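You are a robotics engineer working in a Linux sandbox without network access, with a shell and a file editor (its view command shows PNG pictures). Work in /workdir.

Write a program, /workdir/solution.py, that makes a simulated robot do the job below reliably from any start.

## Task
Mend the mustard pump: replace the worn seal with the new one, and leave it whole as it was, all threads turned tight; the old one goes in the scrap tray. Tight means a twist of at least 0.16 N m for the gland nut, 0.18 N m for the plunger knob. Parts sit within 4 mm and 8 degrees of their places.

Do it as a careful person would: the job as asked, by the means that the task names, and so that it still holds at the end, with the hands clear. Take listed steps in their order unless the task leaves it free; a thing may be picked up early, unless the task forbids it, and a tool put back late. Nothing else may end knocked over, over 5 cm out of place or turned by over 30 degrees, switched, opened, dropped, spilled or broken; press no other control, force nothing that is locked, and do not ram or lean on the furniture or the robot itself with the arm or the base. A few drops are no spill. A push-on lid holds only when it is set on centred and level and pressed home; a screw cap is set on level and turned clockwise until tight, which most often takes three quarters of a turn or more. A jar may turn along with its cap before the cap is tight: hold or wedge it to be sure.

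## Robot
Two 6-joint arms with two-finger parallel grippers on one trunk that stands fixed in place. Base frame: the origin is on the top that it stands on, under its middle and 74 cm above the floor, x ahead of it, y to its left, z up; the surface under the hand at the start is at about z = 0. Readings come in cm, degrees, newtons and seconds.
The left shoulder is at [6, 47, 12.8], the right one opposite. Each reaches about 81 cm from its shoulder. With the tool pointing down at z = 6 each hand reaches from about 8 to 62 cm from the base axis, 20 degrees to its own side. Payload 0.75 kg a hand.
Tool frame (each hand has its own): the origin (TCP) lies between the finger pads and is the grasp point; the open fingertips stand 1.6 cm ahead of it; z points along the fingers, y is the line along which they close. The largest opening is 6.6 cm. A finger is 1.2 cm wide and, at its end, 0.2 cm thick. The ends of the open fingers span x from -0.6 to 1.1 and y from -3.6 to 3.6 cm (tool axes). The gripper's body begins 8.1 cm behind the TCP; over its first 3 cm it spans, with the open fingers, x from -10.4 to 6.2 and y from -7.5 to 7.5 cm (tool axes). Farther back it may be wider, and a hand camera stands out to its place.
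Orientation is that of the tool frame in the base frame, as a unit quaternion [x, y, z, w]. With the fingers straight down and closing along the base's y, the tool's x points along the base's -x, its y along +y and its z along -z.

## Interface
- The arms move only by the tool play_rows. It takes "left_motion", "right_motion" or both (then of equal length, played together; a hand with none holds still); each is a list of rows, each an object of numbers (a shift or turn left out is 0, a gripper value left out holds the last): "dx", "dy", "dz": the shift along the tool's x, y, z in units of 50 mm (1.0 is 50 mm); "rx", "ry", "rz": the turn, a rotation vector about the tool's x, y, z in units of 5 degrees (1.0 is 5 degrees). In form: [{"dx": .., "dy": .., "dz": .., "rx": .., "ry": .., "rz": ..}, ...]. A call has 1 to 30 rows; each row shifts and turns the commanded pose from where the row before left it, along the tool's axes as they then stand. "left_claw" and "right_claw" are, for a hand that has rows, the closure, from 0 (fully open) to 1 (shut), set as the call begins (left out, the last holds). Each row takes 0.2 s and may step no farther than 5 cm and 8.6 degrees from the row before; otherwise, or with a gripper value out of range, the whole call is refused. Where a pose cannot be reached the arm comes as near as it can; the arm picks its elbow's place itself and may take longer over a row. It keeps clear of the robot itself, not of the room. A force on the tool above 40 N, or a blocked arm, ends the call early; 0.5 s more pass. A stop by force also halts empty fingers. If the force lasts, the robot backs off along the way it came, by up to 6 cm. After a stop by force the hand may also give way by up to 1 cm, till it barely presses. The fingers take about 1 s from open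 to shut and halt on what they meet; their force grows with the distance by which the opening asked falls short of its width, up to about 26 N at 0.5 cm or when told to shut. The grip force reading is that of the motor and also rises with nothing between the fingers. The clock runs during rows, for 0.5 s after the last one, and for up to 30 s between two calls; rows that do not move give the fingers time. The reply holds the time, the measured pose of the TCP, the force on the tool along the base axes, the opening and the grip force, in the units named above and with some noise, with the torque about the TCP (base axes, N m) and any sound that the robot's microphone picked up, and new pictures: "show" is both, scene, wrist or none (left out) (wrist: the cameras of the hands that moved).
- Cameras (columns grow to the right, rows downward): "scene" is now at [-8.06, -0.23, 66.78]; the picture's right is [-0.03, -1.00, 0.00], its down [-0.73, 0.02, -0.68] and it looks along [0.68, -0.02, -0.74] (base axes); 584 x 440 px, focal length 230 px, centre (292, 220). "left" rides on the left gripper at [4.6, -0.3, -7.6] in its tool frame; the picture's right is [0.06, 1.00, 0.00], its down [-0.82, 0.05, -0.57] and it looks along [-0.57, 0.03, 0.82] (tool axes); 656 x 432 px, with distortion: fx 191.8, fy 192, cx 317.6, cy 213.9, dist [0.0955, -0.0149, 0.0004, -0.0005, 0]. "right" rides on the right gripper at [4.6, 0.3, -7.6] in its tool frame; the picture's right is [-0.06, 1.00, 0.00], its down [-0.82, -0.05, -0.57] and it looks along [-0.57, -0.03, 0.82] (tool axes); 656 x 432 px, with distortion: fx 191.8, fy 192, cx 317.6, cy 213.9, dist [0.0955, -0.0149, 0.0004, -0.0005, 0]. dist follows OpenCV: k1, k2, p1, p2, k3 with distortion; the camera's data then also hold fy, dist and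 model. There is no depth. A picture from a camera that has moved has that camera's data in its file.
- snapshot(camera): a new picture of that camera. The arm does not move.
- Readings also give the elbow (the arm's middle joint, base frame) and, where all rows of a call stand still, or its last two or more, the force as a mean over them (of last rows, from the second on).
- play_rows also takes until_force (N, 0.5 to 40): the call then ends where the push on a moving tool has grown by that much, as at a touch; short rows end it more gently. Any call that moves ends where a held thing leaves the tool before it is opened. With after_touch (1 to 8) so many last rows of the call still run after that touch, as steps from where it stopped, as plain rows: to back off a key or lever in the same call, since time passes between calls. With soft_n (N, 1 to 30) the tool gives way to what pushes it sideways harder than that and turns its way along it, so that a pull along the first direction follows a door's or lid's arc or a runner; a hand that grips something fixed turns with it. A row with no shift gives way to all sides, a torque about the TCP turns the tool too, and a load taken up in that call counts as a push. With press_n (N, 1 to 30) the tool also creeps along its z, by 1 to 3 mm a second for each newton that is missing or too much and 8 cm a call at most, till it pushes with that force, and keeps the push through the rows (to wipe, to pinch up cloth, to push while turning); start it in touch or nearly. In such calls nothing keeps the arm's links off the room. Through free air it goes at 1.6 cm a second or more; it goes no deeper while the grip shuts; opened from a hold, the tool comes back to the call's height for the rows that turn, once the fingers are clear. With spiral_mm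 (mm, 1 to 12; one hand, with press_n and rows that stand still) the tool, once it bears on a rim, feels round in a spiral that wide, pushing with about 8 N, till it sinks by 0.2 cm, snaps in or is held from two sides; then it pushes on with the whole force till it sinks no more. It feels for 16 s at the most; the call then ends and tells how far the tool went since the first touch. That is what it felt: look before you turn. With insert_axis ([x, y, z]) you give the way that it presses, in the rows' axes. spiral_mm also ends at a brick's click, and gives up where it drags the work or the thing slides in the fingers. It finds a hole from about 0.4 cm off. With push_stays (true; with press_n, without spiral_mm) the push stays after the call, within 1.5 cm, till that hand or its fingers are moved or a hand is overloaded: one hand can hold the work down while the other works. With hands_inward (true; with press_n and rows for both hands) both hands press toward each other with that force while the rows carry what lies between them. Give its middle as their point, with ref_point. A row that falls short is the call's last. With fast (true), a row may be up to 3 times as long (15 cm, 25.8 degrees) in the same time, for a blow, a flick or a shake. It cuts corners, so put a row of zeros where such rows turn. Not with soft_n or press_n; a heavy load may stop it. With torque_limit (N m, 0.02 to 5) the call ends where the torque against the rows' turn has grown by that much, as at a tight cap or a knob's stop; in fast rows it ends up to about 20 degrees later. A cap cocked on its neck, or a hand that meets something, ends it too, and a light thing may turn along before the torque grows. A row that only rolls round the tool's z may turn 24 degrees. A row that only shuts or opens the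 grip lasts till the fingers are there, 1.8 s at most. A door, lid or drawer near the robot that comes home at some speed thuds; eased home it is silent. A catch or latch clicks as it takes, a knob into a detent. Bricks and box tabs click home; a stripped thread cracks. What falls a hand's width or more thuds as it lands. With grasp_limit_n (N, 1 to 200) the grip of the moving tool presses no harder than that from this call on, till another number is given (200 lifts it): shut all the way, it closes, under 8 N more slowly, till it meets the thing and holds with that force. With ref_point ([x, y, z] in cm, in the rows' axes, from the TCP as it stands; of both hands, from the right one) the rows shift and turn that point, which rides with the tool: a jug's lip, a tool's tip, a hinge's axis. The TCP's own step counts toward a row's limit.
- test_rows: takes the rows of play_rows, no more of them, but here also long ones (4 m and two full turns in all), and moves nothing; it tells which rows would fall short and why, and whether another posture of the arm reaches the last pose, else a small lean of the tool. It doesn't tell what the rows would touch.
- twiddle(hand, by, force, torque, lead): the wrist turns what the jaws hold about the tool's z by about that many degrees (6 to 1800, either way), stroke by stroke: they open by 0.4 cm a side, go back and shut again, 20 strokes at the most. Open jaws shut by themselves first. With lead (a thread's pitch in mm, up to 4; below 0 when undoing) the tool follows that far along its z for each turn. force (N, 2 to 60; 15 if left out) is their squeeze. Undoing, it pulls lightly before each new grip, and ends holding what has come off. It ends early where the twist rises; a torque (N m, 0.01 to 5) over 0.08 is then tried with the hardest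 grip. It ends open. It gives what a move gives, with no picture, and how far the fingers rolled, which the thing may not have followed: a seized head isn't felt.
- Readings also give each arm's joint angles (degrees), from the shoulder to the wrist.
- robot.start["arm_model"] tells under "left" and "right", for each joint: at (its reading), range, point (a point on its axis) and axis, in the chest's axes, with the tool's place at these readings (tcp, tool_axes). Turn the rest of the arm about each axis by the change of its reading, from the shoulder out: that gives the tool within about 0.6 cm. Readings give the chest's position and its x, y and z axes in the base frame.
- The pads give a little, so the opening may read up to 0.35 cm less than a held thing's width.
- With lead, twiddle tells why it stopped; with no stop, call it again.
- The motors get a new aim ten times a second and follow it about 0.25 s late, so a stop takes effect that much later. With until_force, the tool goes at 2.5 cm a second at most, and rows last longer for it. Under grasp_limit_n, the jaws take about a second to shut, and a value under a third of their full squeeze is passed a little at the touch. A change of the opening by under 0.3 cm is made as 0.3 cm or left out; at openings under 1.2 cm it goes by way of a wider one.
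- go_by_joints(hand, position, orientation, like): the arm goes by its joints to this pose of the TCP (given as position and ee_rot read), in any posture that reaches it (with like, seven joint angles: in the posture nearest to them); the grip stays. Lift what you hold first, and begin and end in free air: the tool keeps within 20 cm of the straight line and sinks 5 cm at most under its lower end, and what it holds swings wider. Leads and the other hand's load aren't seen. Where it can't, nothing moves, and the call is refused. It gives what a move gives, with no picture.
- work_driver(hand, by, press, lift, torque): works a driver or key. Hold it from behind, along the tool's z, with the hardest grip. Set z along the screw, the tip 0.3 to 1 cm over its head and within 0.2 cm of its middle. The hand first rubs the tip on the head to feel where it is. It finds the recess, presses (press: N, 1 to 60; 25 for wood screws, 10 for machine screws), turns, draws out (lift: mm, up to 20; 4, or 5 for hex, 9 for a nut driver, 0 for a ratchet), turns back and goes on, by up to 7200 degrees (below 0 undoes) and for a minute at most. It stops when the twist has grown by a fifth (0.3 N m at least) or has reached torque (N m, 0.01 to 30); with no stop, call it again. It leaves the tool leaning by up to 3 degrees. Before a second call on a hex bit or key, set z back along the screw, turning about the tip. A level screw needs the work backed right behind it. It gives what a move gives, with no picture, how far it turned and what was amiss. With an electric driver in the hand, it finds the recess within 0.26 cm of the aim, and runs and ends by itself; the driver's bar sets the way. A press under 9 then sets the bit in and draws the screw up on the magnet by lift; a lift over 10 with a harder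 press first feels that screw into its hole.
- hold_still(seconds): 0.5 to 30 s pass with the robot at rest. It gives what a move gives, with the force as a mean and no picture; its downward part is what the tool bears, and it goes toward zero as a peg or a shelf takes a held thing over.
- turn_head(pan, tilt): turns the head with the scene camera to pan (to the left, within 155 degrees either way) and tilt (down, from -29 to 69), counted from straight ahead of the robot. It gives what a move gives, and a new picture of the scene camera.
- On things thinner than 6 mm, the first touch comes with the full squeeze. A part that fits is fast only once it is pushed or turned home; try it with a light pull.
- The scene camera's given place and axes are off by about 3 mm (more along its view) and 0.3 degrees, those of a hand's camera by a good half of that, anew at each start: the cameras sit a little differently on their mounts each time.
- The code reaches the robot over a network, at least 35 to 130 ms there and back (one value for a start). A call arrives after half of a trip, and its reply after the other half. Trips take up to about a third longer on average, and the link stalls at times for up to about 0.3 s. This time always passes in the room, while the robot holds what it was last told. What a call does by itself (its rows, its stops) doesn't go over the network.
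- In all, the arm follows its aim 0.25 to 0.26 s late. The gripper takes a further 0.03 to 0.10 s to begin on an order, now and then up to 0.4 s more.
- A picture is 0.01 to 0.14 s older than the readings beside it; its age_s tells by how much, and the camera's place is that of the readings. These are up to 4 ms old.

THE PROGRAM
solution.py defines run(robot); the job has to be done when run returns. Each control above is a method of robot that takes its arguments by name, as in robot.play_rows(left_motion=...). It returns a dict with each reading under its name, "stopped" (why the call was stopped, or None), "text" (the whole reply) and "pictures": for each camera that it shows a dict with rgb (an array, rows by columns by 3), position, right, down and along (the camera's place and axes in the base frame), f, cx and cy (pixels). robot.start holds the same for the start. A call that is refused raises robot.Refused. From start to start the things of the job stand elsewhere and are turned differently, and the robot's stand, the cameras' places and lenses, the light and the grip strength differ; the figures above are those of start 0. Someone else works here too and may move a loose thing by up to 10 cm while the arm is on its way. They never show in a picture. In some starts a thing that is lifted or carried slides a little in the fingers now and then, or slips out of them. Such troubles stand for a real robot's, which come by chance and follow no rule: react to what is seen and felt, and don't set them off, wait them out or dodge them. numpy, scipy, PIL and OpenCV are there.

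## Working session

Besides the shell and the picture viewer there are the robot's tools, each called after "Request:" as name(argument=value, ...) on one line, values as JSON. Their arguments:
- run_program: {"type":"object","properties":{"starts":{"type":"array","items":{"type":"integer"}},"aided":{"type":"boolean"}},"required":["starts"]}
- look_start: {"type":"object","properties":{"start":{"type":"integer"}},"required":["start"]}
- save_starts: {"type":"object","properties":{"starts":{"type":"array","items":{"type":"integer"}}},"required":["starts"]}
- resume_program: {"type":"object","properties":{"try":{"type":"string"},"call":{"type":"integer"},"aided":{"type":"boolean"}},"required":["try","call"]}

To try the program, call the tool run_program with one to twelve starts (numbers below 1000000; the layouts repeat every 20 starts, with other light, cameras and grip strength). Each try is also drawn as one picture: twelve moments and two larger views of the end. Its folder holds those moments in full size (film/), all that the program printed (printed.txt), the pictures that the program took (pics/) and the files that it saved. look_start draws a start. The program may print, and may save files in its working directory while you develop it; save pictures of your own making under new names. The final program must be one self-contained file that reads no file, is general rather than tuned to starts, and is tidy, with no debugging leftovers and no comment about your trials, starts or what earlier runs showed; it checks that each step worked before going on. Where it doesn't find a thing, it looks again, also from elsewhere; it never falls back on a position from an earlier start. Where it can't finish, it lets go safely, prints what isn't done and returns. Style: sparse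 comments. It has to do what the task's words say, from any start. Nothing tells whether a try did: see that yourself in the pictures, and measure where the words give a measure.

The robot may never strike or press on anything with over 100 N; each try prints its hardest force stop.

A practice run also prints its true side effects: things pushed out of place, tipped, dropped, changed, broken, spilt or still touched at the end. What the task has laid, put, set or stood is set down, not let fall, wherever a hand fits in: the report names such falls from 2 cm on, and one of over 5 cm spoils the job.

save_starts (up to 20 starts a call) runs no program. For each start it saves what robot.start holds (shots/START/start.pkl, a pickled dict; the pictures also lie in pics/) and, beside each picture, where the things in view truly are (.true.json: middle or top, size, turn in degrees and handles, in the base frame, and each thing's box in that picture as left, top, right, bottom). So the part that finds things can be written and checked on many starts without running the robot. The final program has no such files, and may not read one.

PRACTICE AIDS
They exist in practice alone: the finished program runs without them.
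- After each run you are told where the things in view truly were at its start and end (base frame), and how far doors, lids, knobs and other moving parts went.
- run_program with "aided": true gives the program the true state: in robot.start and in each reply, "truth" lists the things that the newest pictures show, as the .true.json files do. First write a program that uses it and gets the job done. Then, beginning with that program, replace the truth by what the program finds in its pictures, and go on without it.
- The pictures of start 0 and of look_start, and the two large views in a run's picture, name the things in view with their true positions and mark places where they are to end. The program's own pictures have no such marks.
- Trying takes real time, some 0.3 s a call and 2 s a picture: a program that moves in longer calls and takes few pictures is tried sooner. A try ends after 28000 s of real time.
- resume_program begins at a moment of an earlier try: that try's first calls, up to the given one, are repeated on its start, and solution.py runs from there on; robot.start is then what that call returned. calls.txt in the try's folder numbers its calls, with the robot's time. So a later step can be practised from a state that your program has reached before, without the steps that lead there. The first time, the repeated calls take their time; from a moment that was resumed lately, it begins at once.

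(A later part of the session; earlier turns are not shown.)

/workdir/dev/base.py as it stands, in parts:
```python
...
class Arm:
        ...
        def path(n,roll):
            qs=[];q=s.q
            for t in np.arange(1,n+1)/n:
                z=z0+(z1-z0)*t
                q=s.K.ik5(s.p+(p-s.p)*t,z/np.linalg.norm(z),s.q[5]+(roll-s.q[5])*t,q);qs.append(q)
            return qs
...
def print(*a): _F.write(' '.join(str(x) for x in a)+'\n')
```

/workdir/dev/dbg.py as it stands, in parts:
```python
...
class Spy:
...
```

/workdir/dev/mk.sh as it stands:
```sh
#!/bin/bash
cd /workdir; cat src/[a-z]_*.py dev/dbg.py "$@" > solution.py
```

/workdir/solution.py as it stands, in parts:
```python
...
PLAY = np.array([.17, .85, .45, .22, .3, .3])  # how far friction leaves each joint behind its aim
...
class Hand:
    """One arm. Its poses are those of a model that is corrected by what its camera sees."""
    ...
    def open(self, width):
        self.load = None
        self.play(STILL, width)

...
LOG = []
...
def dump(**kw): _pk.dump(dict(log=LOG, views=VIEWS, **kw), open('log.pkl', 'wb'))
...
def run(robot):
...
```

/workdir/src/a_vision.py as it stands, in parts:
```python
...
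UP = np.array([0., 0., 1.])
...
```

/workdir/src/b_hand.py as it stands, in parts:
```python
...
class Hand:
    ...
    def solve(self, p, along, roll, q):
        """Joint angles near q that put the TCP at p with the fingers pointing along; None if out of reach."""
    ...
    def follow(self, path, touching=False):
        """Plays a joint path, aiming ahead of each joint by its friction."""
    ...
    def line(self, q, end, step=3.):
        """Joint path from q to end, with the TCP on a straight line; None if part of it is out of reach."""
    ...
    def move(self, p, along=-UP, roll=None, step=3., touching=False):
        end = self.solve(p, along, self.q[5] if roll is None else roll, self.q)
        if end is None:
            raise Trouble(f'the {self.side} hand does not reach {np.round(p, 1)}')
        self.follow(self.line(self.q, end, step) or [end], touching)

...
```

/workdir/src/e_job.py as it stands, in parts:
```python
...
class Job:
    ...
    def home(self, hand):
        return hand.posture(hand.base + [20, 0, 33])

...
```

```bash
cd /workdir && cat > /tmp/c.py <<'E'
import os,pickle,numpy as np
os.chdir('/tmp')
exec(open('/workdir/runs/023_start22/solution.py').read())
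L=pickle.load(open('/workdir/runs/023_start22/log.pkl','rb'))['log']
class Fake:
    start=L[0]; Refused=Exception; i=0
    def play_rows(s,**k): s.i+=1; return L[s.i]
    turn_head=play_rows
D=[]
_f=Hand.follow
def f2(s,path,touching=False):
    q0,lag0,sag=s.q,s.lag,s.sag
    lag,anchor=lag0,q0
    for q in path:
        m=abs(q-anchor)>.3*PLAY; lag,anchor=np.where(m,PLAY*np.sign(q-anchor),lag),np.where(m,q,anchor)
    _f(s,path,touching)
    D.append(dict(n=len(LOG)-1,side=s.side,q0=q0,path=np.array(path),aim=path[-1]+lag+sag,q=s.q,touch=touching,aimpose=s.aim))
Hand.follow=f2; dump=lambda:0; checkpoint=lambda *a:0
run(Fake())
pickle.dump(D,open('/tmp/D.pkl','wb'))
for d in D[8:62]:
    if d['side']=='left': print(d['n'],'T' if d['touch'] else ' ','want',(d['path'][-1]-d['q0'])[:5],'got',(d['q']-d['q0'])[:5],'off',(d['aim']-d['q'])[:5])
E
python3 /tmp/c.py
```

```text
15   want [  7.7   48.91 -99.15   0.46  49.81] got [  7.93  48.81 -98.01   0.32  49.41] off [-0.06  0.95 -1.64  0.29  0.71]
17   want [-0.24  0.09 -1.08  0.19  0.58] got [-0.32  0.92 -4.02  0.29  1.95] off [-0.1  -1.68  2.43  0.08 -1.41]
19   want [ 0.07 -0.96  2.96 -0.06 -1.36] got [ 0.   -1.05  4.08  0.01 -2.08] off [ 0.23 -1.17  1.08  0.   -0.53]
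24   want [ -0.2   -8.86  24.55  -1.73 -15.63] got [ -0.32  -8.72  26.31  -1.82 -16.69] off [-0.07 -1.4   0.44 -0.18 -0.2 ]
25   want [ 0.11 -0.13 -1.77  0.08  1.06] got [-0.02 -0.1  -1.11  0.1   0.9 ] off [ 0.29 -1.43  0.01  0.17 -0.18]
26   want [ 0.13 -0.05 -0.63 -0.01  0.16] got [-0.   -0.03 -1.28  0.12  0.57] off [ 0.33 -1.45  0.89  0.04 -0.75]
27   want [ 0.13 -0.01  0.64 -0.13 -0.41] got [ 0.08 -0.04  0.7  -0.11 -0.67] off [ 0.29 -1.43  1.07 -0.29 -0.67]
33   want [-0.15  0.5  -1.    0.28  0.86] got [ 0.02  0.52 -0.59  0.11  0.6 ] off [-0.26  0.42 -0.17  0.34 -0.07]
34   want [-0.16 -0.   -0.43  0.16  0.28] got [-0.22  0.31 -0.41  0.28  0.18] off [-0.11  0.11  0.03  0.11 -0.12]
35   want [ 0.06 -0.31 -0.03 -0.12  0.1 ] got [ 0.02  0.01 -0.29 -0.3   0.3 ] off [ 0.2  -1.58  0.3  -0.03 -0.42]
36   want [ 0.04 -0.32  0.25  0.18 -0.19] got [ 0.13 -0.12  0.47  0.03 -0.42] off [ 0.11 -1.45  0.73  0.39 -0.59]
42   want [-0.07  0.2  -0.48 -0.11  0.52] got [-0.1  -0.01 -0.33 -0.29  0.29] off [-0.15 -1.25 -0.1   0.02  0.01]
43   want [ 0.03  0.21 -0.16  0.18  0.24] got [-0.04 -0.03 -0.1   0.31  0.22] off [-0.09 -1.   -0.01  0.15 -0.13]
49   want [ 0.11  0.41  0.33 -0.11 -0.2 ] got [ 0.04  1.08  0.08 -0.19 -0.23] off [ 0.23 -0.23  1.21 -0.09 -0.71]
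50   want [ 0.07 -0.66  0.25  0.07  0.03] got [ 0.17 -0.31  0.52  0.01 -0.17] off [ 0.07 -1.61  0.71  0.34 -0.51]
51   want [-0.1  -0.36 -0.27  0.07  0.2 ] got [-0.   -0.27 -0.51  0.08  0.47] off [-0.27 -1.34  0.32  0.33 -0.41]
52   want [-0.1  -0.06  0.21 -0.02 -0.25] got [-0.12 -0.02  0.61 -0.   -0.58] off [-0.16 -1.39  0.58  0.32 -0.41]
58   want [ 0.19  0.23 -0.72 -0.13  0.56] got [ 0.11 -0.02 -0.17 -0.3   0.24] off [ 0.23 -1.13 -0.46  0.    0.19]
59   want [ 0.07  0.26 -0.56  0.16  0.34] got [ 0.04  0.3  -0.53  0.28  0.37] off [ 0.19  0.4  -0.27  0.16  0.01]
65   want [-0.   -0.56  0.72 -0.21 -0.43] got [-0.   -0.27  0.63 -0.37 -0.49] off [ 0.19 -1.55  0.75 -0.01 -0.5 ]
66   want [-0.   -0.29  0.09  0.16  0.06] got [ 0.1  -0.04  0.01  0.19  0.04] off [ 0.09 -1.51  0.83  0.24 -0.49]
67   want [-0.1  -0.25  0.08 -0.03  0.02] got [-0.03 -0.19  0.11  0.07  0.1 ] off [-0.26 -1.56  0.8   0.14 -0.57]
68   want [-0.07 -0.06 -0.04 -0.11 -0.08] got [-0.09 -0.   -0.01 -0.27 -0.01] off [-0.17 -1.62  0.77 -0.   -0.65]
74   want [ 0.14  0.33 -0.02  0.18 -0.11] got [ 0.19  0.13  0.55  0.12 -0.61] off [ 0.11  0.64  0.21  0.33 -0.06]
77 T want [ 0.07  0.41 -3.29 -0.19  2.17] got [ 0.08  1.53 -5.1  -0.39  3.39] off [ 0.15 -0.68  1.57  0.04 -1.18]
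78   want [ 0.01 -0.29 -1.33  0.2   1.09] got [-0.05  0.11 -2.28  0.2   1.91] off [ 0.21 -1.66  0.72  0.28 -0.78]
80   want [-19.34 -14.95  60.31  -0.01 -45.54] got [-19.48 -15.42  61.12   0.61 -45.89] off [-0.04  0.91 -0.14 -0.35 -0.28]
82   want [ 0.23  3.28  1.5  -0.62 -4.73] got [ 0.16  3.    2.06 -0.3  -4.92] off [ 0.23  0.76  0.1  -0.55 -0.45]
83 T want [ 0.08  1.35  0.07 -0.32 -1.53] got [ 0.11  0.8   0.21 -0.32 -1.47] off [ 0.12  1.05 -0.04 -0.44 -0.69]
84 T want [-0.    0.2  -0.34  0.    0.5 ] got [ 0.    0.11 -0.2  -0.01  0.37] off [ 0.12  1.   -0.37 -0.44  0.09]
86   want [-0.11 -4.69 -3.13  0.28  7.36] got [-0.12 -5.24 -2.63  0.37  7.29] off [-0.17 -0.66 -0.74 -0.1   0.04]
88   want [ 19.97  16.3  -59.55  -0.1   43.34] got [ 20.03  16.62 -60.31  -0.47  43.7 ] off [ 0.1   0.17  0.25 -0.07 -0.39]
90   want [-0.05 -2.95  9.63  0.36 -6.55] got [-0.01 -2.48  8.59  0.09 -6.03] off [ 0.07 -1.68  1.43  0.27 -1.15]
92   want [-0.02 -2.16 10.86  0.27 -8.62] got [ 0.07 -2.24 11.65  0.27 -9.07] off [-0.02 -1.17  0.41  0.16 -0.55]
93   want [-0.09  0.06 -0.77 -0.    0.44] got [-0.06 -0.08 -0.78  0.02  0.76] off [-0.22 -1.03  0.31  0.14 -0.72]
94   want [-0.03  0.15 -0.02 -0.02 -0.3 ] got [-0.18  0.03 -0.05  0.1  -0.19] off [-0.07 -0.91  0.35  0.01 -1.11]
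95   want [ 0.14  0.12  0.04 -0.12 -0.12] got [ 0.04 -0.01 -0.06 -0.29 -0.33] off [ 0.26 -0.78  0.45 -0.11 -0.78]
97   want [ -0.03   5.6  -21.77   0.39  16.8 ] got [  0.14   5.86 -21.65   0.29  16.58] off [ 0.09  0.19  0.18  0.26 -0.18]
98   want [  9.34 -31.82  83.57   0.1  -51.92] got [  9.92 -32.35  84.42   0.19 -52.12] off [-0.4   0.98  0.35  0.07 -0.73]
100   want [ 0.16  3.6   1.36 -0.08 -5.04] got [ 0.3   3.52  1.91 -0.57 -5.18] off [-0.12  0.63  0.65  0.21 -0.79]
101 T want [-0.14  1.37  0.21  0.49 -1.91] got [ 0.14  0.81  0.68  0.29 -1.82] off [-0.59  1.11  0.73  0.36 -1.02]
102 T want [-0.09 -0.    0.    0.21 -0.  ] got [ 0.08  0.07  0.22  0.21 -0.5 ] off [-0.49  0.91  0.52  0.15 -0.53]
104   want [-0.   -7.22 -5.96 -0.01 13.08] got [-0.13 -7.91 -5.37 -0.11 12.84] off [-0.28 -0.46 -0.29  0.25 -0.09]
106   want [-10.23  33.83 -78.26   0.07  44.66] got [-10.32  34.01 -78.29   0.02  44.4 ] off [-0.22  0.37 -0.03  0.21  0.02]
108   want [  0.1   -4.52  19.49  -0.04 -14.86] got [  0.05  -3.8   18.78  -0.01 -14.43] off [ 0.08 -1.87  1.55  0.18 -1.16]
110   want [ 0.08 -0.61  6.78 -0.05 -6.46] got [ 0.03 -0.63  7.1  -0.03 -6.39] off [ 0.08 -1.43  1.    0.16 -1.08]
111   want [ 0.05  0.02 -0.32 -0.02 -0.07] got [-0.01 -0.19  0.    0.   -0.41] off [ 0.09 -1.22  0.09  0.14 -0.74]
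117   want [-0.01  0.55 -0.27 -0.11  0.98] got [ 0.03  0.56 -0.09 -0.2   0.94] off [ 0.05  0.24  0.15 -0.19 -0.37]
123   want [-0.09 -0.39 -0.06  0.37  0.33] got [-0.15 -0.31 -0.12  0.18  0.28] off [-0.25 -1.53  0.21  0.35 -0.36]
124   want [ 0.06 -0.07  0.05  0.2   0.06] got [-0.07 -0.22 -0.16  0.13  0.05] off [ 0.16 -1.38  0.41  0.31 -0.35]
125   want [0.14 0.15 0.21 0.06 0.01] got [ 0.01 -0.19  0.66  0.27  0.16] off [ 0.2  -1.04  0.77  0.11 -0.51]
126   want [ 0.13  0.34 -0.45 -0.2  -0.16] got [ 0.02  0.33 -0.16 -0.16 -0.58] off [ 0.22  0.26  0.03 -0.23 -0.59]
132   want [ 0.15 -0.07 -0.21  0.07  0.55] got [ 0.06  0.   -0.01  0.08  0.39] off [ 0.22  0.18  0.06  0.23 -0.25]
138   want [-0.12 -0.31  0.01 -0.04  0.07] got [-0.26 -0.12  0.    0.09  0.16] off [-0.06 -1.63  0.07  0.1  -0.34]
```

```bash
cd /workdir && cat > dev/y3.py <<'E'
def again(H, p, roll, back, gain, n=4):
    end = H.solve(p, -UP, roll, H.q); up = H.solve(p + back * UP, -UP, roll, end) - end
    way = -np.sign(up + 1e-9); way[[0, 3, 5]] = 1
    up = -way * np.maximum(abs(up), np.array([.3, .7, .9, .35, .5, 0]))
    errs = []
    for i in range(n):
        s0 = H.sag.copy()
        H.follow((H.line(H.q, end + up, 1.5) if i == 0 else [end + up]) + [end + up, end + up / 2, end], True)
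        e = H.p - p; errs.append([np.hypot(*e[:2]), e[2]])
        H.sag = s0 + (1 if i == 0 else gain) * (end - H.q); H.lag = way * PLAY
    return errs
def run(robot):
    robot = Spy(robot); job = Job(robot); rng = np.random.default_rng(0)
    for h in job.hands: h.follow(h.line(h.q, job.home(h), 4))
    H = job.hands[0]; res = {}
    for k in range(8):
        for m in ('A', 'B1', 'B.6'):
            z = [22, 15, 4, 22][k % 4]; r = 50 if z > 5 else 38; a = np.radians(rng.uniform(-10, 15))
            p = H.base + r * np.array([np.cos(a), np.sin(a), 0]) + z * UP
            H.move(p + [rng.uniform(-6, 0), rng.uniform(-5, 5), 2.5], roll=0.)
            if m == 'A':
                errs = []
                for i in range(4): H.move(p, step=1.5); e = H.p - p; errs.append([np.hypot(*e[:2]), e[2]])
            else: errs = again(H, p, 0., .6, float(m[1:]))
            res.setdefault(m, []).append(errs)
    for m, e in res.items(): e = np.array(e); print(m); print(np.c_[e[:, :, 0], e[:, :, 1]]); print('rms', np.sqrt((e ** 2).mean(0)).T)
E
dev/mk.sh dev/y3.py
```

```text
(no output)
```

Request:
run_program(starts=[23], aided=true)

```text
start 23: the program ran to its end; ended at 165 s after 122 calls; force stops 0; side effects: none; picture: runs/025_start23/film.png
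truly, at the start (base frame, cm): new seal middle [38.2, -7.8, 0.5], turned 36.0 degrees; return spring middle [24.5, -8.0, 17.3], turned -90.0 degrees; gland nut middle [24.5, -8.0, 13.4], turned -90.0 degrees; plunger knob middle [24.5, -8.0, 20.4], turned -90.0 degrees; scrap tray top [21.5, 20.0, 0.4], turned -90.0 degrees; mustard pump middle [22.3, -8.0, 10.4], turned -90.0 degrees; peg board middle [21.5, -32.0, 0.8], turned -90.0 degrees; leaflet middle [52.4, -36.6, 13.3], turned -104.0 degrees; scrap tray middle [21.5, 20.0, 1.3], turned -90.0 degrees
truly, at the end (base frame, cm): new seal middle [38.2, -7.8, 0.5], turned 36.0 degrees; return spring middle [24.5, -8.0, 17.3], turned -90.0 degrees; gland nut middle [24.5, -8.0, 13.4], turned -90.0 degrees; plunger knob middle [24.5, -8.0, 20.4], turned -90.0 degrees; scrap tray top [21.5, 20.0, 0.4], turned -90.0 degrees; peg board middle [21.5, -32.0, 0.8], turned -90.0 degrees; leaflet middle [52.4, -36.6, 13.3], turned -104.0 degrees
A
[[ 0.11  0.06  0.18  0.06 -0.62 -0.52 -0.37 -0.19]
 [ 0.21  0.04  0.1   0.09 -0.07  0.11  0.28  0.02]
 [ 0.25  0.08  0.12  0.11  0.04  0.22  0.22  0.19]
 [ 0.04  0.24  0.03  0.09 -0.4  -0.49 -0.24 -0.22]
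 [ 0.04  0.1   0.05  0.08  0.03 -0.03 -0.15 -0.14]
 [ 0.18  0.03  0.04  0.09 -0.11 -0.09 -0.09 -0.14]
 [ 0.12  0.07  0.2   0.1   0.14  0.11  0.04 -0.14]
 [ 0.03  0.05  0.17  0.06 -0.07 -0.03 -0.24 -0.37]]
rms [[0.15 0.11 0.13 0.09]
 [0.27 0.27 0.23 0.2 ]]
B1
[[ 0.2   0.04  0.04  0.06 -0.25 -0.03  0.02  0.02]
 [ 0.16  0.19  0.12  0.11  0.03  0.21  0.04 -0.  ]
 [ 0.14  0.07  0.06  0.05  0.3  -0.02 -0.09  0.08]
 [ 0.2   0.08  0.14  0.05 -0.13  0.04  0.06 -0.12]
 [ 0.03  0.07  0.04  0.07  0.05 -0.08 -0.01  0.04]
 [ 0.04  0.02  0.05  0.02  0.07 -0.05 -0.01  0.03]
 [ 0.1   0.07  0.07  0.07  0.2  -0.14  0.04  0.09]
 [ 0.18  0.08  0.03  0.02 -0.07  0.03  0.    0.04]]
rms [[0.15 0.09 0.08 0.06]
 [0.17 0.1  0.05 0.06]]
B.6
[[ 0.05  0.04  0.03  0.02  0.24 -0.02  0.18 -0.05]
 [ 0.02  0.09  0.05  0.05  0.04 -0.02 -0.03 -0.01]
 [ 0.09  0.13  0.06  0.06 -0.02 -0.08 -0.03 -0.01]
 [ 0.09  0.05  0.03  0.06  0.02  0.   -0.02 -0.03]
 [ 0.12  0.05  0.03  0.01 -0.04  0.01  0.04  0.01]
 [ 0.07  0.13  0.05  0.05 -0.28  0.21  0.23 -0.  ]
 [ 0.22  0.11  0.1   0.08 -0.01  0.02 -0.01 -0.03]
 [ 0.08  0.01  0.06  0.04 -0.15  0.   -0.04 -0.05]]
rms [[0.11 0.09 0.06 0.05]
 [0.14 0.08 0.11 0.03]]
```

```bash
cd /workdir && wc -l src/* dev/* && cat src/a_vision.py
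```

```text
   299 src/a_vision.py
   239 src/b_hand.py
    43 src/c_parts.py
   106 src/d_table.py
   430 src/e_job.py
    37 dev/ba.py
    57 dev/ba2.py
   122 dev/base.py
     0 dev/cal.pkl
    46 dev/dbg.py
    26 dev/e1.py
    21 dev/e2.py
    19 dev/e3.py
    21 dev/e4.py
    18 dev/e5.py
    51 dev/e6.py
    13 dev/e7.py
    26 dev/e8.py
    41 dev/fing.py
   158 dev/fit.py
    24 dev/kin.py
     2 dev/mk.sh
    16 dev/mont.py
    17 dev/off.py
    64 dev/trace.py
    20 dev/vis.py
    45 dev/x0.py
     9 dev/x1.py
    21 dev/x2.py
    39 dev/x3.py
     6 dev/x4.py
    12 dev/y1.py
    14 dev/y2.py
    26 dev/y3.py
  2088 total
"""Replaces the worn seal of the mustard pump. Lengths are in cm, angles in degrees."""
import cv2
import numpy as np
from scipy.ndimage import distance_transform_edt, map_coordinates
from scipy.spatial.transform import Rotation

UP = np.array([0., 0., 1.])
FLAT = np.array([1., 1., 0.])
CELL = .5
GROUND = np.stack(np.meshgrid(np.arange(-15, 75, CELL), np.arange(-70, 70, CELL), 0., indexing='ij'), -1)[:, :, 0]


def unit(v):
    return v / (np.linalg.norm(v, axis=-1, keepdims=True) + 1e-12)


def rot(v):
    return cv2.Rodrigues(np.radians(np.asarray(v, float)))[0]


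def rotvec(R):
    return Rotation.from_matrix(R).as_rotvec(degrees=True)


def angle(a, b):
    return float(np.degrees(np.arccos(np.clip(a @ b, -1, 1))))


def basis(axis, toward):
    e = unit(toward - axis * (axis @ toward))
    return np.stack([e, np.cross(axis, e), axis], 1)


def rims(r, z0, z1, foot, axis=UP, n=16):
    """Points on the two rims of a cylinder."""
    th = np.arange(n) * 2 * np.pi / n
    P = np.concatenate([np.c_[r * np.cos(th), r * np.sin(th), np.full(n, z)] for z in (z0, z1)])
    return foot + P @ basis(axis, np.array([.6, .7, .1])).T


def refine(residual, x, sigma, weight, scale, rounds=3):
    """Robust Gauss-Newton with a zero-mean prior on x."""
    for _ in range(rounds):
        r = residual(x)
        J = np.stack([(residual(x + 1e-4 * e) - r) / 1e-4 for e in np.eye(len(x))], 1)
        Jw = J.T * (weight / (1 + (r / scale) ** 2))
        x = x - np.linalg.solve(Jw @ J + np.diag(sigma ** -2.), Jw @ r + x / sigma ** 2)
    return x


class Shape:
    """A round part: solids (r, z0, z1) and the edges (arc, r, z, channel) that it shows; r < 0 is a hole."""

    def __init__(self, solids, edges):
        self.solids, self.edges = solids, edges
        self.radius = max(s[0] for s in solids)
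        self.height = max(s[2] for s in solids)


class View:
    """A picture and its camera."""

    def __init__(self, pic, R=None, t=None):
        self.rgb = pic['rgb'].astype(np.float32)
        if R is None:
            u, _, v = np.linalg.svd(np.stack([pic['right'], pic['down'], pic['along']], 1))
            R, t = u @ v, np.array(pic['position'], float)
        self.R, self.t = R, t
        self.K = np.array([[pic['f'], 0, pic['cx']], [0, pic.get('fy', pic['f']), pic['cy']], [0, 0, 1.]])
        self.dist = np.array(pic.get('dist', [0.] * 5), float)
        self.h, self.w = self.rgb.shape[:2]
        self.free = np.ones((self.h, self.w), bool)
        self.cache = {}

    def pixels(self, Q):
        z = np.maximum(Q[..., 2], .5)
        x, y = Q[..., 0] / z, Q[..., 1] / z
        k1, k2, p1, p2, _ = self.dist
        r2 = np.minimum(x * x + y * y, 4.5)
        g = 1 + k1 * r2 + k2 * r2 * r2
        x, y = x * g + 2 * p1 * x * y + p2 * (r2 + 2 * x * x), y * g + p1 * (r2 + 2 * y * y) + 2 * p2 * x * y
        return np.stack([self.K[0, 0] * x + self.K[0, 2], self.K[1, 1] * y + self.K[1, 2]], -1)

    def project(self, P):
        return self.pixels((np.asarray(P, float) - self.t) @ self.R)

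    def rays(self, uv):
        uv = np.asarray(uv, float).reshape(-1, 1, 2)
        n = cv2.undistortPointsIter(uv, self.K, self.dist, None, None, (3, 30, 1e-6))[:, 0]
        return unit(np.c_[n, np.ones(len(n))]) @ self.R.T

    def on_plane(self, uv, z):
        d = self.rays(uv)
        return self.t + d * ((z - self.t[2]) / np.minimum(d[:, 2:], -1e-3))

    def sees(self, uv):
        u, v = np.round(uv).astype(int).T
        inside = (u > 4) & (u < self.w - 5) & (v > 4) & (v < self.h - 5)
        return inside & self.free[np.clip(v, 0, self.h - 1), np.clip(u, 0, self.w - 1)]

    def hull(self, P):
        return cv2.convexHull(np.clip(self.project(P), -2000, 2000).round().astype(np.int32))

    def shadow(self, bodies, margin=0):
        """The pixels that these convex bodies cover."""
        out = np.zeros((self.h, self.w), np.uint8)
        for P in bodies:
            if ((P - self.t) @ self.R[:, 2]).max() > 1:
                cv2.fillConvexPoly(out, self.hull(P), 1)
        return cv2.dilate(out, np.ones((2 * margin + 1,) * 2, np.uint8)) > 0

    def mask(self, colour):
        if 'tints' not in self.cache:
            r, g, b = cv2.split(np.log(cv2.GaussianBlur(self.rgb, (0, 0), .8) + 8))
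            tints = np.stack([r - g, g - b, (r + g + b) / 3], -1)
            uv = self.project(GROUND[30:140:3, 60:220:3].reshape(-1, 3))
            u, v = uv[self.sees(uv)].round().astype(int).T
            top = tints[v, u]
            top = top[(top[:, 0] > .1) & (abs(top[:, 1] - top[:, 0] - .15) < .25)]
            wood = np.median(top[top[:, :2].sum(1) >= np.median(top[:, :2].sum(1))], 0)
            wood = np.median(top[abs(top - wood)[:, :2].sum(1) < .15], 0)
            self.cache['tints'] = cv2.split(tints - wood)
        return COLOURS[colour](*self.cache['tints']) & self.free

    def channel(self, name):
        if name not in self.cache:
            r, g, b = cv2.split(cv2.GaussianBlur(self.rgb, (0, 0), .6))
            self.cache[name] = CHANNELS[name](r, g, b)
        return self.cache[name]


# Each channel is higher on its part than around it; a step of 1 is a faint edge.
CHANNELS = {
    'yellow': lambda r, g, b: (np.minimum(r, g) - b) / 10,
    'grey': lambda r, g, b: 20 * (b - r) / ((r + g + b) / 3 + 30),
    'dark': lambda r, g, b: -(r + g + b) / 24,
    'white': lambda r, g, b: (b - .4 * r) / 7,
    'blue': lambda r, g, b: (b - r) / 8,
    'ochre': lambda r, g, b: 20 * (2 * np.log(g + 8) - np.log(r + 8) - np.log(b + 8)),
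}

# Colours by their log red/green, log green/blue and log brightness, each less that of the table top.
COLOURS = {
    'wood': lambda a, b, v: (abs(a) < .09) & (abs(b) < .15) & (a + b > -.17),
    'red': lambda a, b, v: (a > .25) & (a - b > .3),
    'yellow': lambda a, b, v: (b > .5) & (a < .15),
    'ochre': lambda a, b, v: (b - 1.5 * a > .17) & (b > .08) & (b < .55),
    'blue': lambda a, b, v: a + b < -.95,
    'white': lambda a, b, v: (a + b < -.2) & (a + b > -.9) & (v > 0),
    'black': lambda a, b, v: (a + b > -.9) & (a < .1) & (v < -.55),
    'grey': lambda a, b, v: (a + b < -.17) & (a + b > -.9),
}


def hidden(P, eye, solids):
    out = np.zeros(len(P), bool)
    D = eye - P + [0, 0, 1e-9]
    nearest = -(P[:, :2] * D[:, :2]).sum(1) / ((D[:, :2] ** 2).sum(1) + 1e-9)
    for r, z0, z1 in solids:
        ta, tb = (z0 - P[:, 2]) / D[:, 2], (z1 - P[:, 2]) / D[:, 2]
        lo, hi = np.maximum(np.minimum(ta, tb), 0), np.minimum(np.maximum(ta, tb), 1)
        t = np.clip(nearest, lo, np.maximum(hi, lo))
        out |= (hi > lo) & (np.linalg.norm(P[:, :2] + t[:, None] * D[:, :2], axis=1) < r)
    return out


def outline(edge, eye, focal):
    """Points, tangents and outward normals of an edge, for an eye in the x-z plane."""
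    arc, r, z = edge[:3]
    limb = np.arccos(min(abs(r) / (eye[0] + 1e-9), 1))
    if arc in ('top', 'bottom'):
        arc = 'far' if (eye[2] > z) == (arc == 'top') else 'near'
    if arc == 'side':
        n = max(2, int((z[1] - z[0]) * 3)) if limb > .3 else 0
        zs, th = np.tile(np.linspace(z[0], z[1], n + 2)[1:-1], 2), np.repeat([limb, -limb], n)
        T = np.tile(UP, (2 * n, 1))
    else:
        n = int(np.clip(1.8 * abs(r) * focal / np.hypot(eye[0], eye[2] - z), 20, 120))
        th = (np.arange(n) + .5) / n * 2 * np.pi - np.pi
        lo, hi = {'far': (limb, 4), 'back': (1.9, 4), 'near': (0, limb), 'all': (0, 4)}[arc]
        th = th[(abs(th) > lo) & (abs(th) < hi)]
        zs, T = th * 0 + z, np.stack([-np.sin(th), np.cos(th), th * 0], 1)
    N = np.stack([np.cos(th), np.sin(th), th * 0], 1)
    return N * abs(r) + zs[:, None] * UP, T, N * np.sign(r)


def edge_points(view, shapes, foot, axis, levels, blockers):
    B = basis(axis, view.t - foot)
    eye, groups = (view.t - foot) @ B, []
    for i, (shape, h) in enumerate(zip(shapes, levels)):
        solids = [(r - .06, z0 + h + .03, z1 + h - .03) for r, z0, z1 in shape.solids]
        solids += [(r + .12, z0 + k + .03, z1 + k + .1) for other, k in zip(shapes[i + 1:], levels[i + 1:])
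                   for r, z0, z1 in other.solids]
        for edge in shape.edges:
            P, T, N = outline(edge, eye - h * UP, view.K[0, 0])
            W = foot + (P + h * UP) @ B.T
            uv = view.project(W)
            n = unit(view.project(W + .01 * T @ B.T) - uv)[:, ::-1] * [1, -1]
            n *= np.sign(((view.project(W + .01 * N @ B.T) - uv) * n).sum(1))[:, None]
            if edge[1] > 0:
                ok = view.sees(uv) & ~hidden(P + h * UP, eye, solids)
            else:
                ray = eye - h * UP - P
                other_end = P + ray * (shape.height - 2 * edge[2]) / ray[:, 2:]
                ok = view.sees(uv) & (np.linalg.norm(other_end[:, :2], axis=1) < -.95 * edge[1])
            for other, c, a in blockers:
                C = basis(a, view.t - c)
                ok &= ~hidden((W - c) @ C, (view.t - c) @ C, [(r + .2, z0 - .15, z1 + .15) for r, z0, z1 in other.solids])
            if ok.any():
                groups.append(dict(part=np.full(ok.sum(), i), channel=edge[3], P=P[ok], uv=uv[ok], n=n[ok]))
    return B, groups


def find_edges(view, channel, uv, n, reach):
    """Offset along each normal at which the channel falls most, and a weight for it."""
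    t = np.arange(-reach - 1, reach + 1.01, .5)
    profile = 0
    for side in (-1, 0, 1):
        q = uv[:, None] + n[:, None] * t[:, None] + side * n[:, None, ::-1] * [1, -1]
        profile = profile + map_coordinates(view.channel(channel), [q[..., 1], q[..., 0]], order=1, mode='nearest') / 3
    G, t = profile[:, :-4] - profile[:, 4:], t[2:-2]
    peak = (G[:, 1:-1] >= G[:, :-2]) & (G[:, 1:-1] > G[:, 2:])
    score = np.where(peak, G[:, 1:-1] * (1 - .5 * (t[1:-1] / reach) ** 2), 0)
    k, i = score.argmax(1) + 1, np.arange(len(uv))
    before, top, after = G[i, k - 1], G[i, k], G[i, k + 1]
    offset = t[k] + .5 * np.clip(.5 * (before - after) / np.minimum(before - 2 * top + after, -1e-6), -1, 1)
    return offset, np.where(score.max(1) > 0, np.clip(top - .6, 0, 1), 0)


def best_shift(view, groups, reach):
    d = np.arange(-reach, reach + 1)
    score = np.zeros((len(d), len(d)))
    for g in groups:
        gy, gx = np.gradient(cv2.GaussianBlur(view.channel(g['channel']), (0, 0), 1.5))
        u, v = g['uv'].round().astype(int).T[:, :, None, None]
        u, v = np.clip(u + d, 0, view.w - 1), np.clip(v + d[:, None], 0, view.h - 1)
        fall = -(gx[v, u] * g['n'][:, 0, None, None] + gy[v, u] * g['n'][:, 1, None, None])
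        score += (np.clip(fall, -.3, 1) * view.free[v, u]).sum(0)
    row, col = np.unravel_index(score.argmax(), score.shape)
    return np.array([d[col], d[row]], float)


def patches(view, mask, shape, z):
    """Middles, taken at height z, of the patches that are about as large as the shape would be there."""
    mask = cv2.morphologyEx(mask.astype(np.uint8), cv2.MORPH_CLOSE, np.ones((3, 3), np.uint8))
    _, _, stats, middles = cv2.connectedComponentsWithStats(mask)
    found = []
    for area, uv in zip(stats[1:, 4], middles[1:]):
        if area > 5 and view.rays(uv)[0, 2] < -.2:
            p = view.on_plane(uv, z)[0]
            size = area / (cv2.contourArea(view.hull(rims(shape.radius, -shape.height / 2, shape.height / 2, p))) + 1)
            if .12 < size < 2.2:
                found.append((abs(np.log(size)), p))
    return [p for _, p in sorted(found, key=lambda f: f[0])]


class Fit:
    """Pose of coaxial shapes in a view, from a guess and how far off it may be."""

    def __init__(self, view, shapes, foot, axis, levels=(0,), shift=.5, tilt=2., slide=0., search=0, blockers=()):
        count, levels = len(shapes), np.array(levels, float)
        sigma = np.r_[np.ones(3) * shift, [np.radians(tilt)] * 2, np.ones(count) * slide] + 1e-5
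        pivot, across = levels.mean() + shapes[-1].height / 2, basis(axis, view.t - foot)[:, :2]

        def pose(x):
            a = unit(axis + across @ x[3:5])
            return foot + pivot * (axis - a) + x[:3], a, levels + x[5:]

        def residual(x):
            c, a, h = pose(x)
            return ((view.project(c + (P + h[part, None] * UP) @ basis(a, B[:, 0]).T) - found) * n).sum(1)

        x = np.zeros(5 + count)
        self.view, self.foot, self.axis, self.levels = view, foot, axis, levels
        self.share, self.count = np.zeros(count), np.zeros(count, int)
        for reach in (0,) * bool(search) + (6, 4, 2.5, 2, 2):
            B, groups = edge_points(view, shapes, *pose(x), blockers)
            if not groups:
                return
            P, uv, n, part = (np.concatenate([g[k] for g in groups]) for k in ('P', 'uv', 'n', 'part'))
            if reach:
                offset, weight = np.hstack([find_edges(view, g['channel'], g['uv'], g['n'], reach) for g in groups])
                found = uv + n * offset[:, None]
                x = refine(residual, x, sigma, weight * 1.5, reach / 4)
            else:
                shifts = [best_shift(view, [g for g in groups if g['part'][0] == i], search) for i in range(count)]
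                found = uv + np.array(shifts)[part]
                x = refine(residual, x, sigma, np.full(len(P), .03), 8)
        self.foot, self.axis, self.levels = pose(x)
        good = (weight > .3) & (abs(residual(x)) < 1)
        self.count = np.bincount(part[good], minlength=count)
        self.share = self.count / np.maximum(np.bincount(part, minlength=count), 1)
        self.points = (P + self.levels[part, None] * UP)[good], found[good], n[good]
        self.uv, self.good = uv, good

    def at(self, height):
        return self.foot + height * self.axis
```

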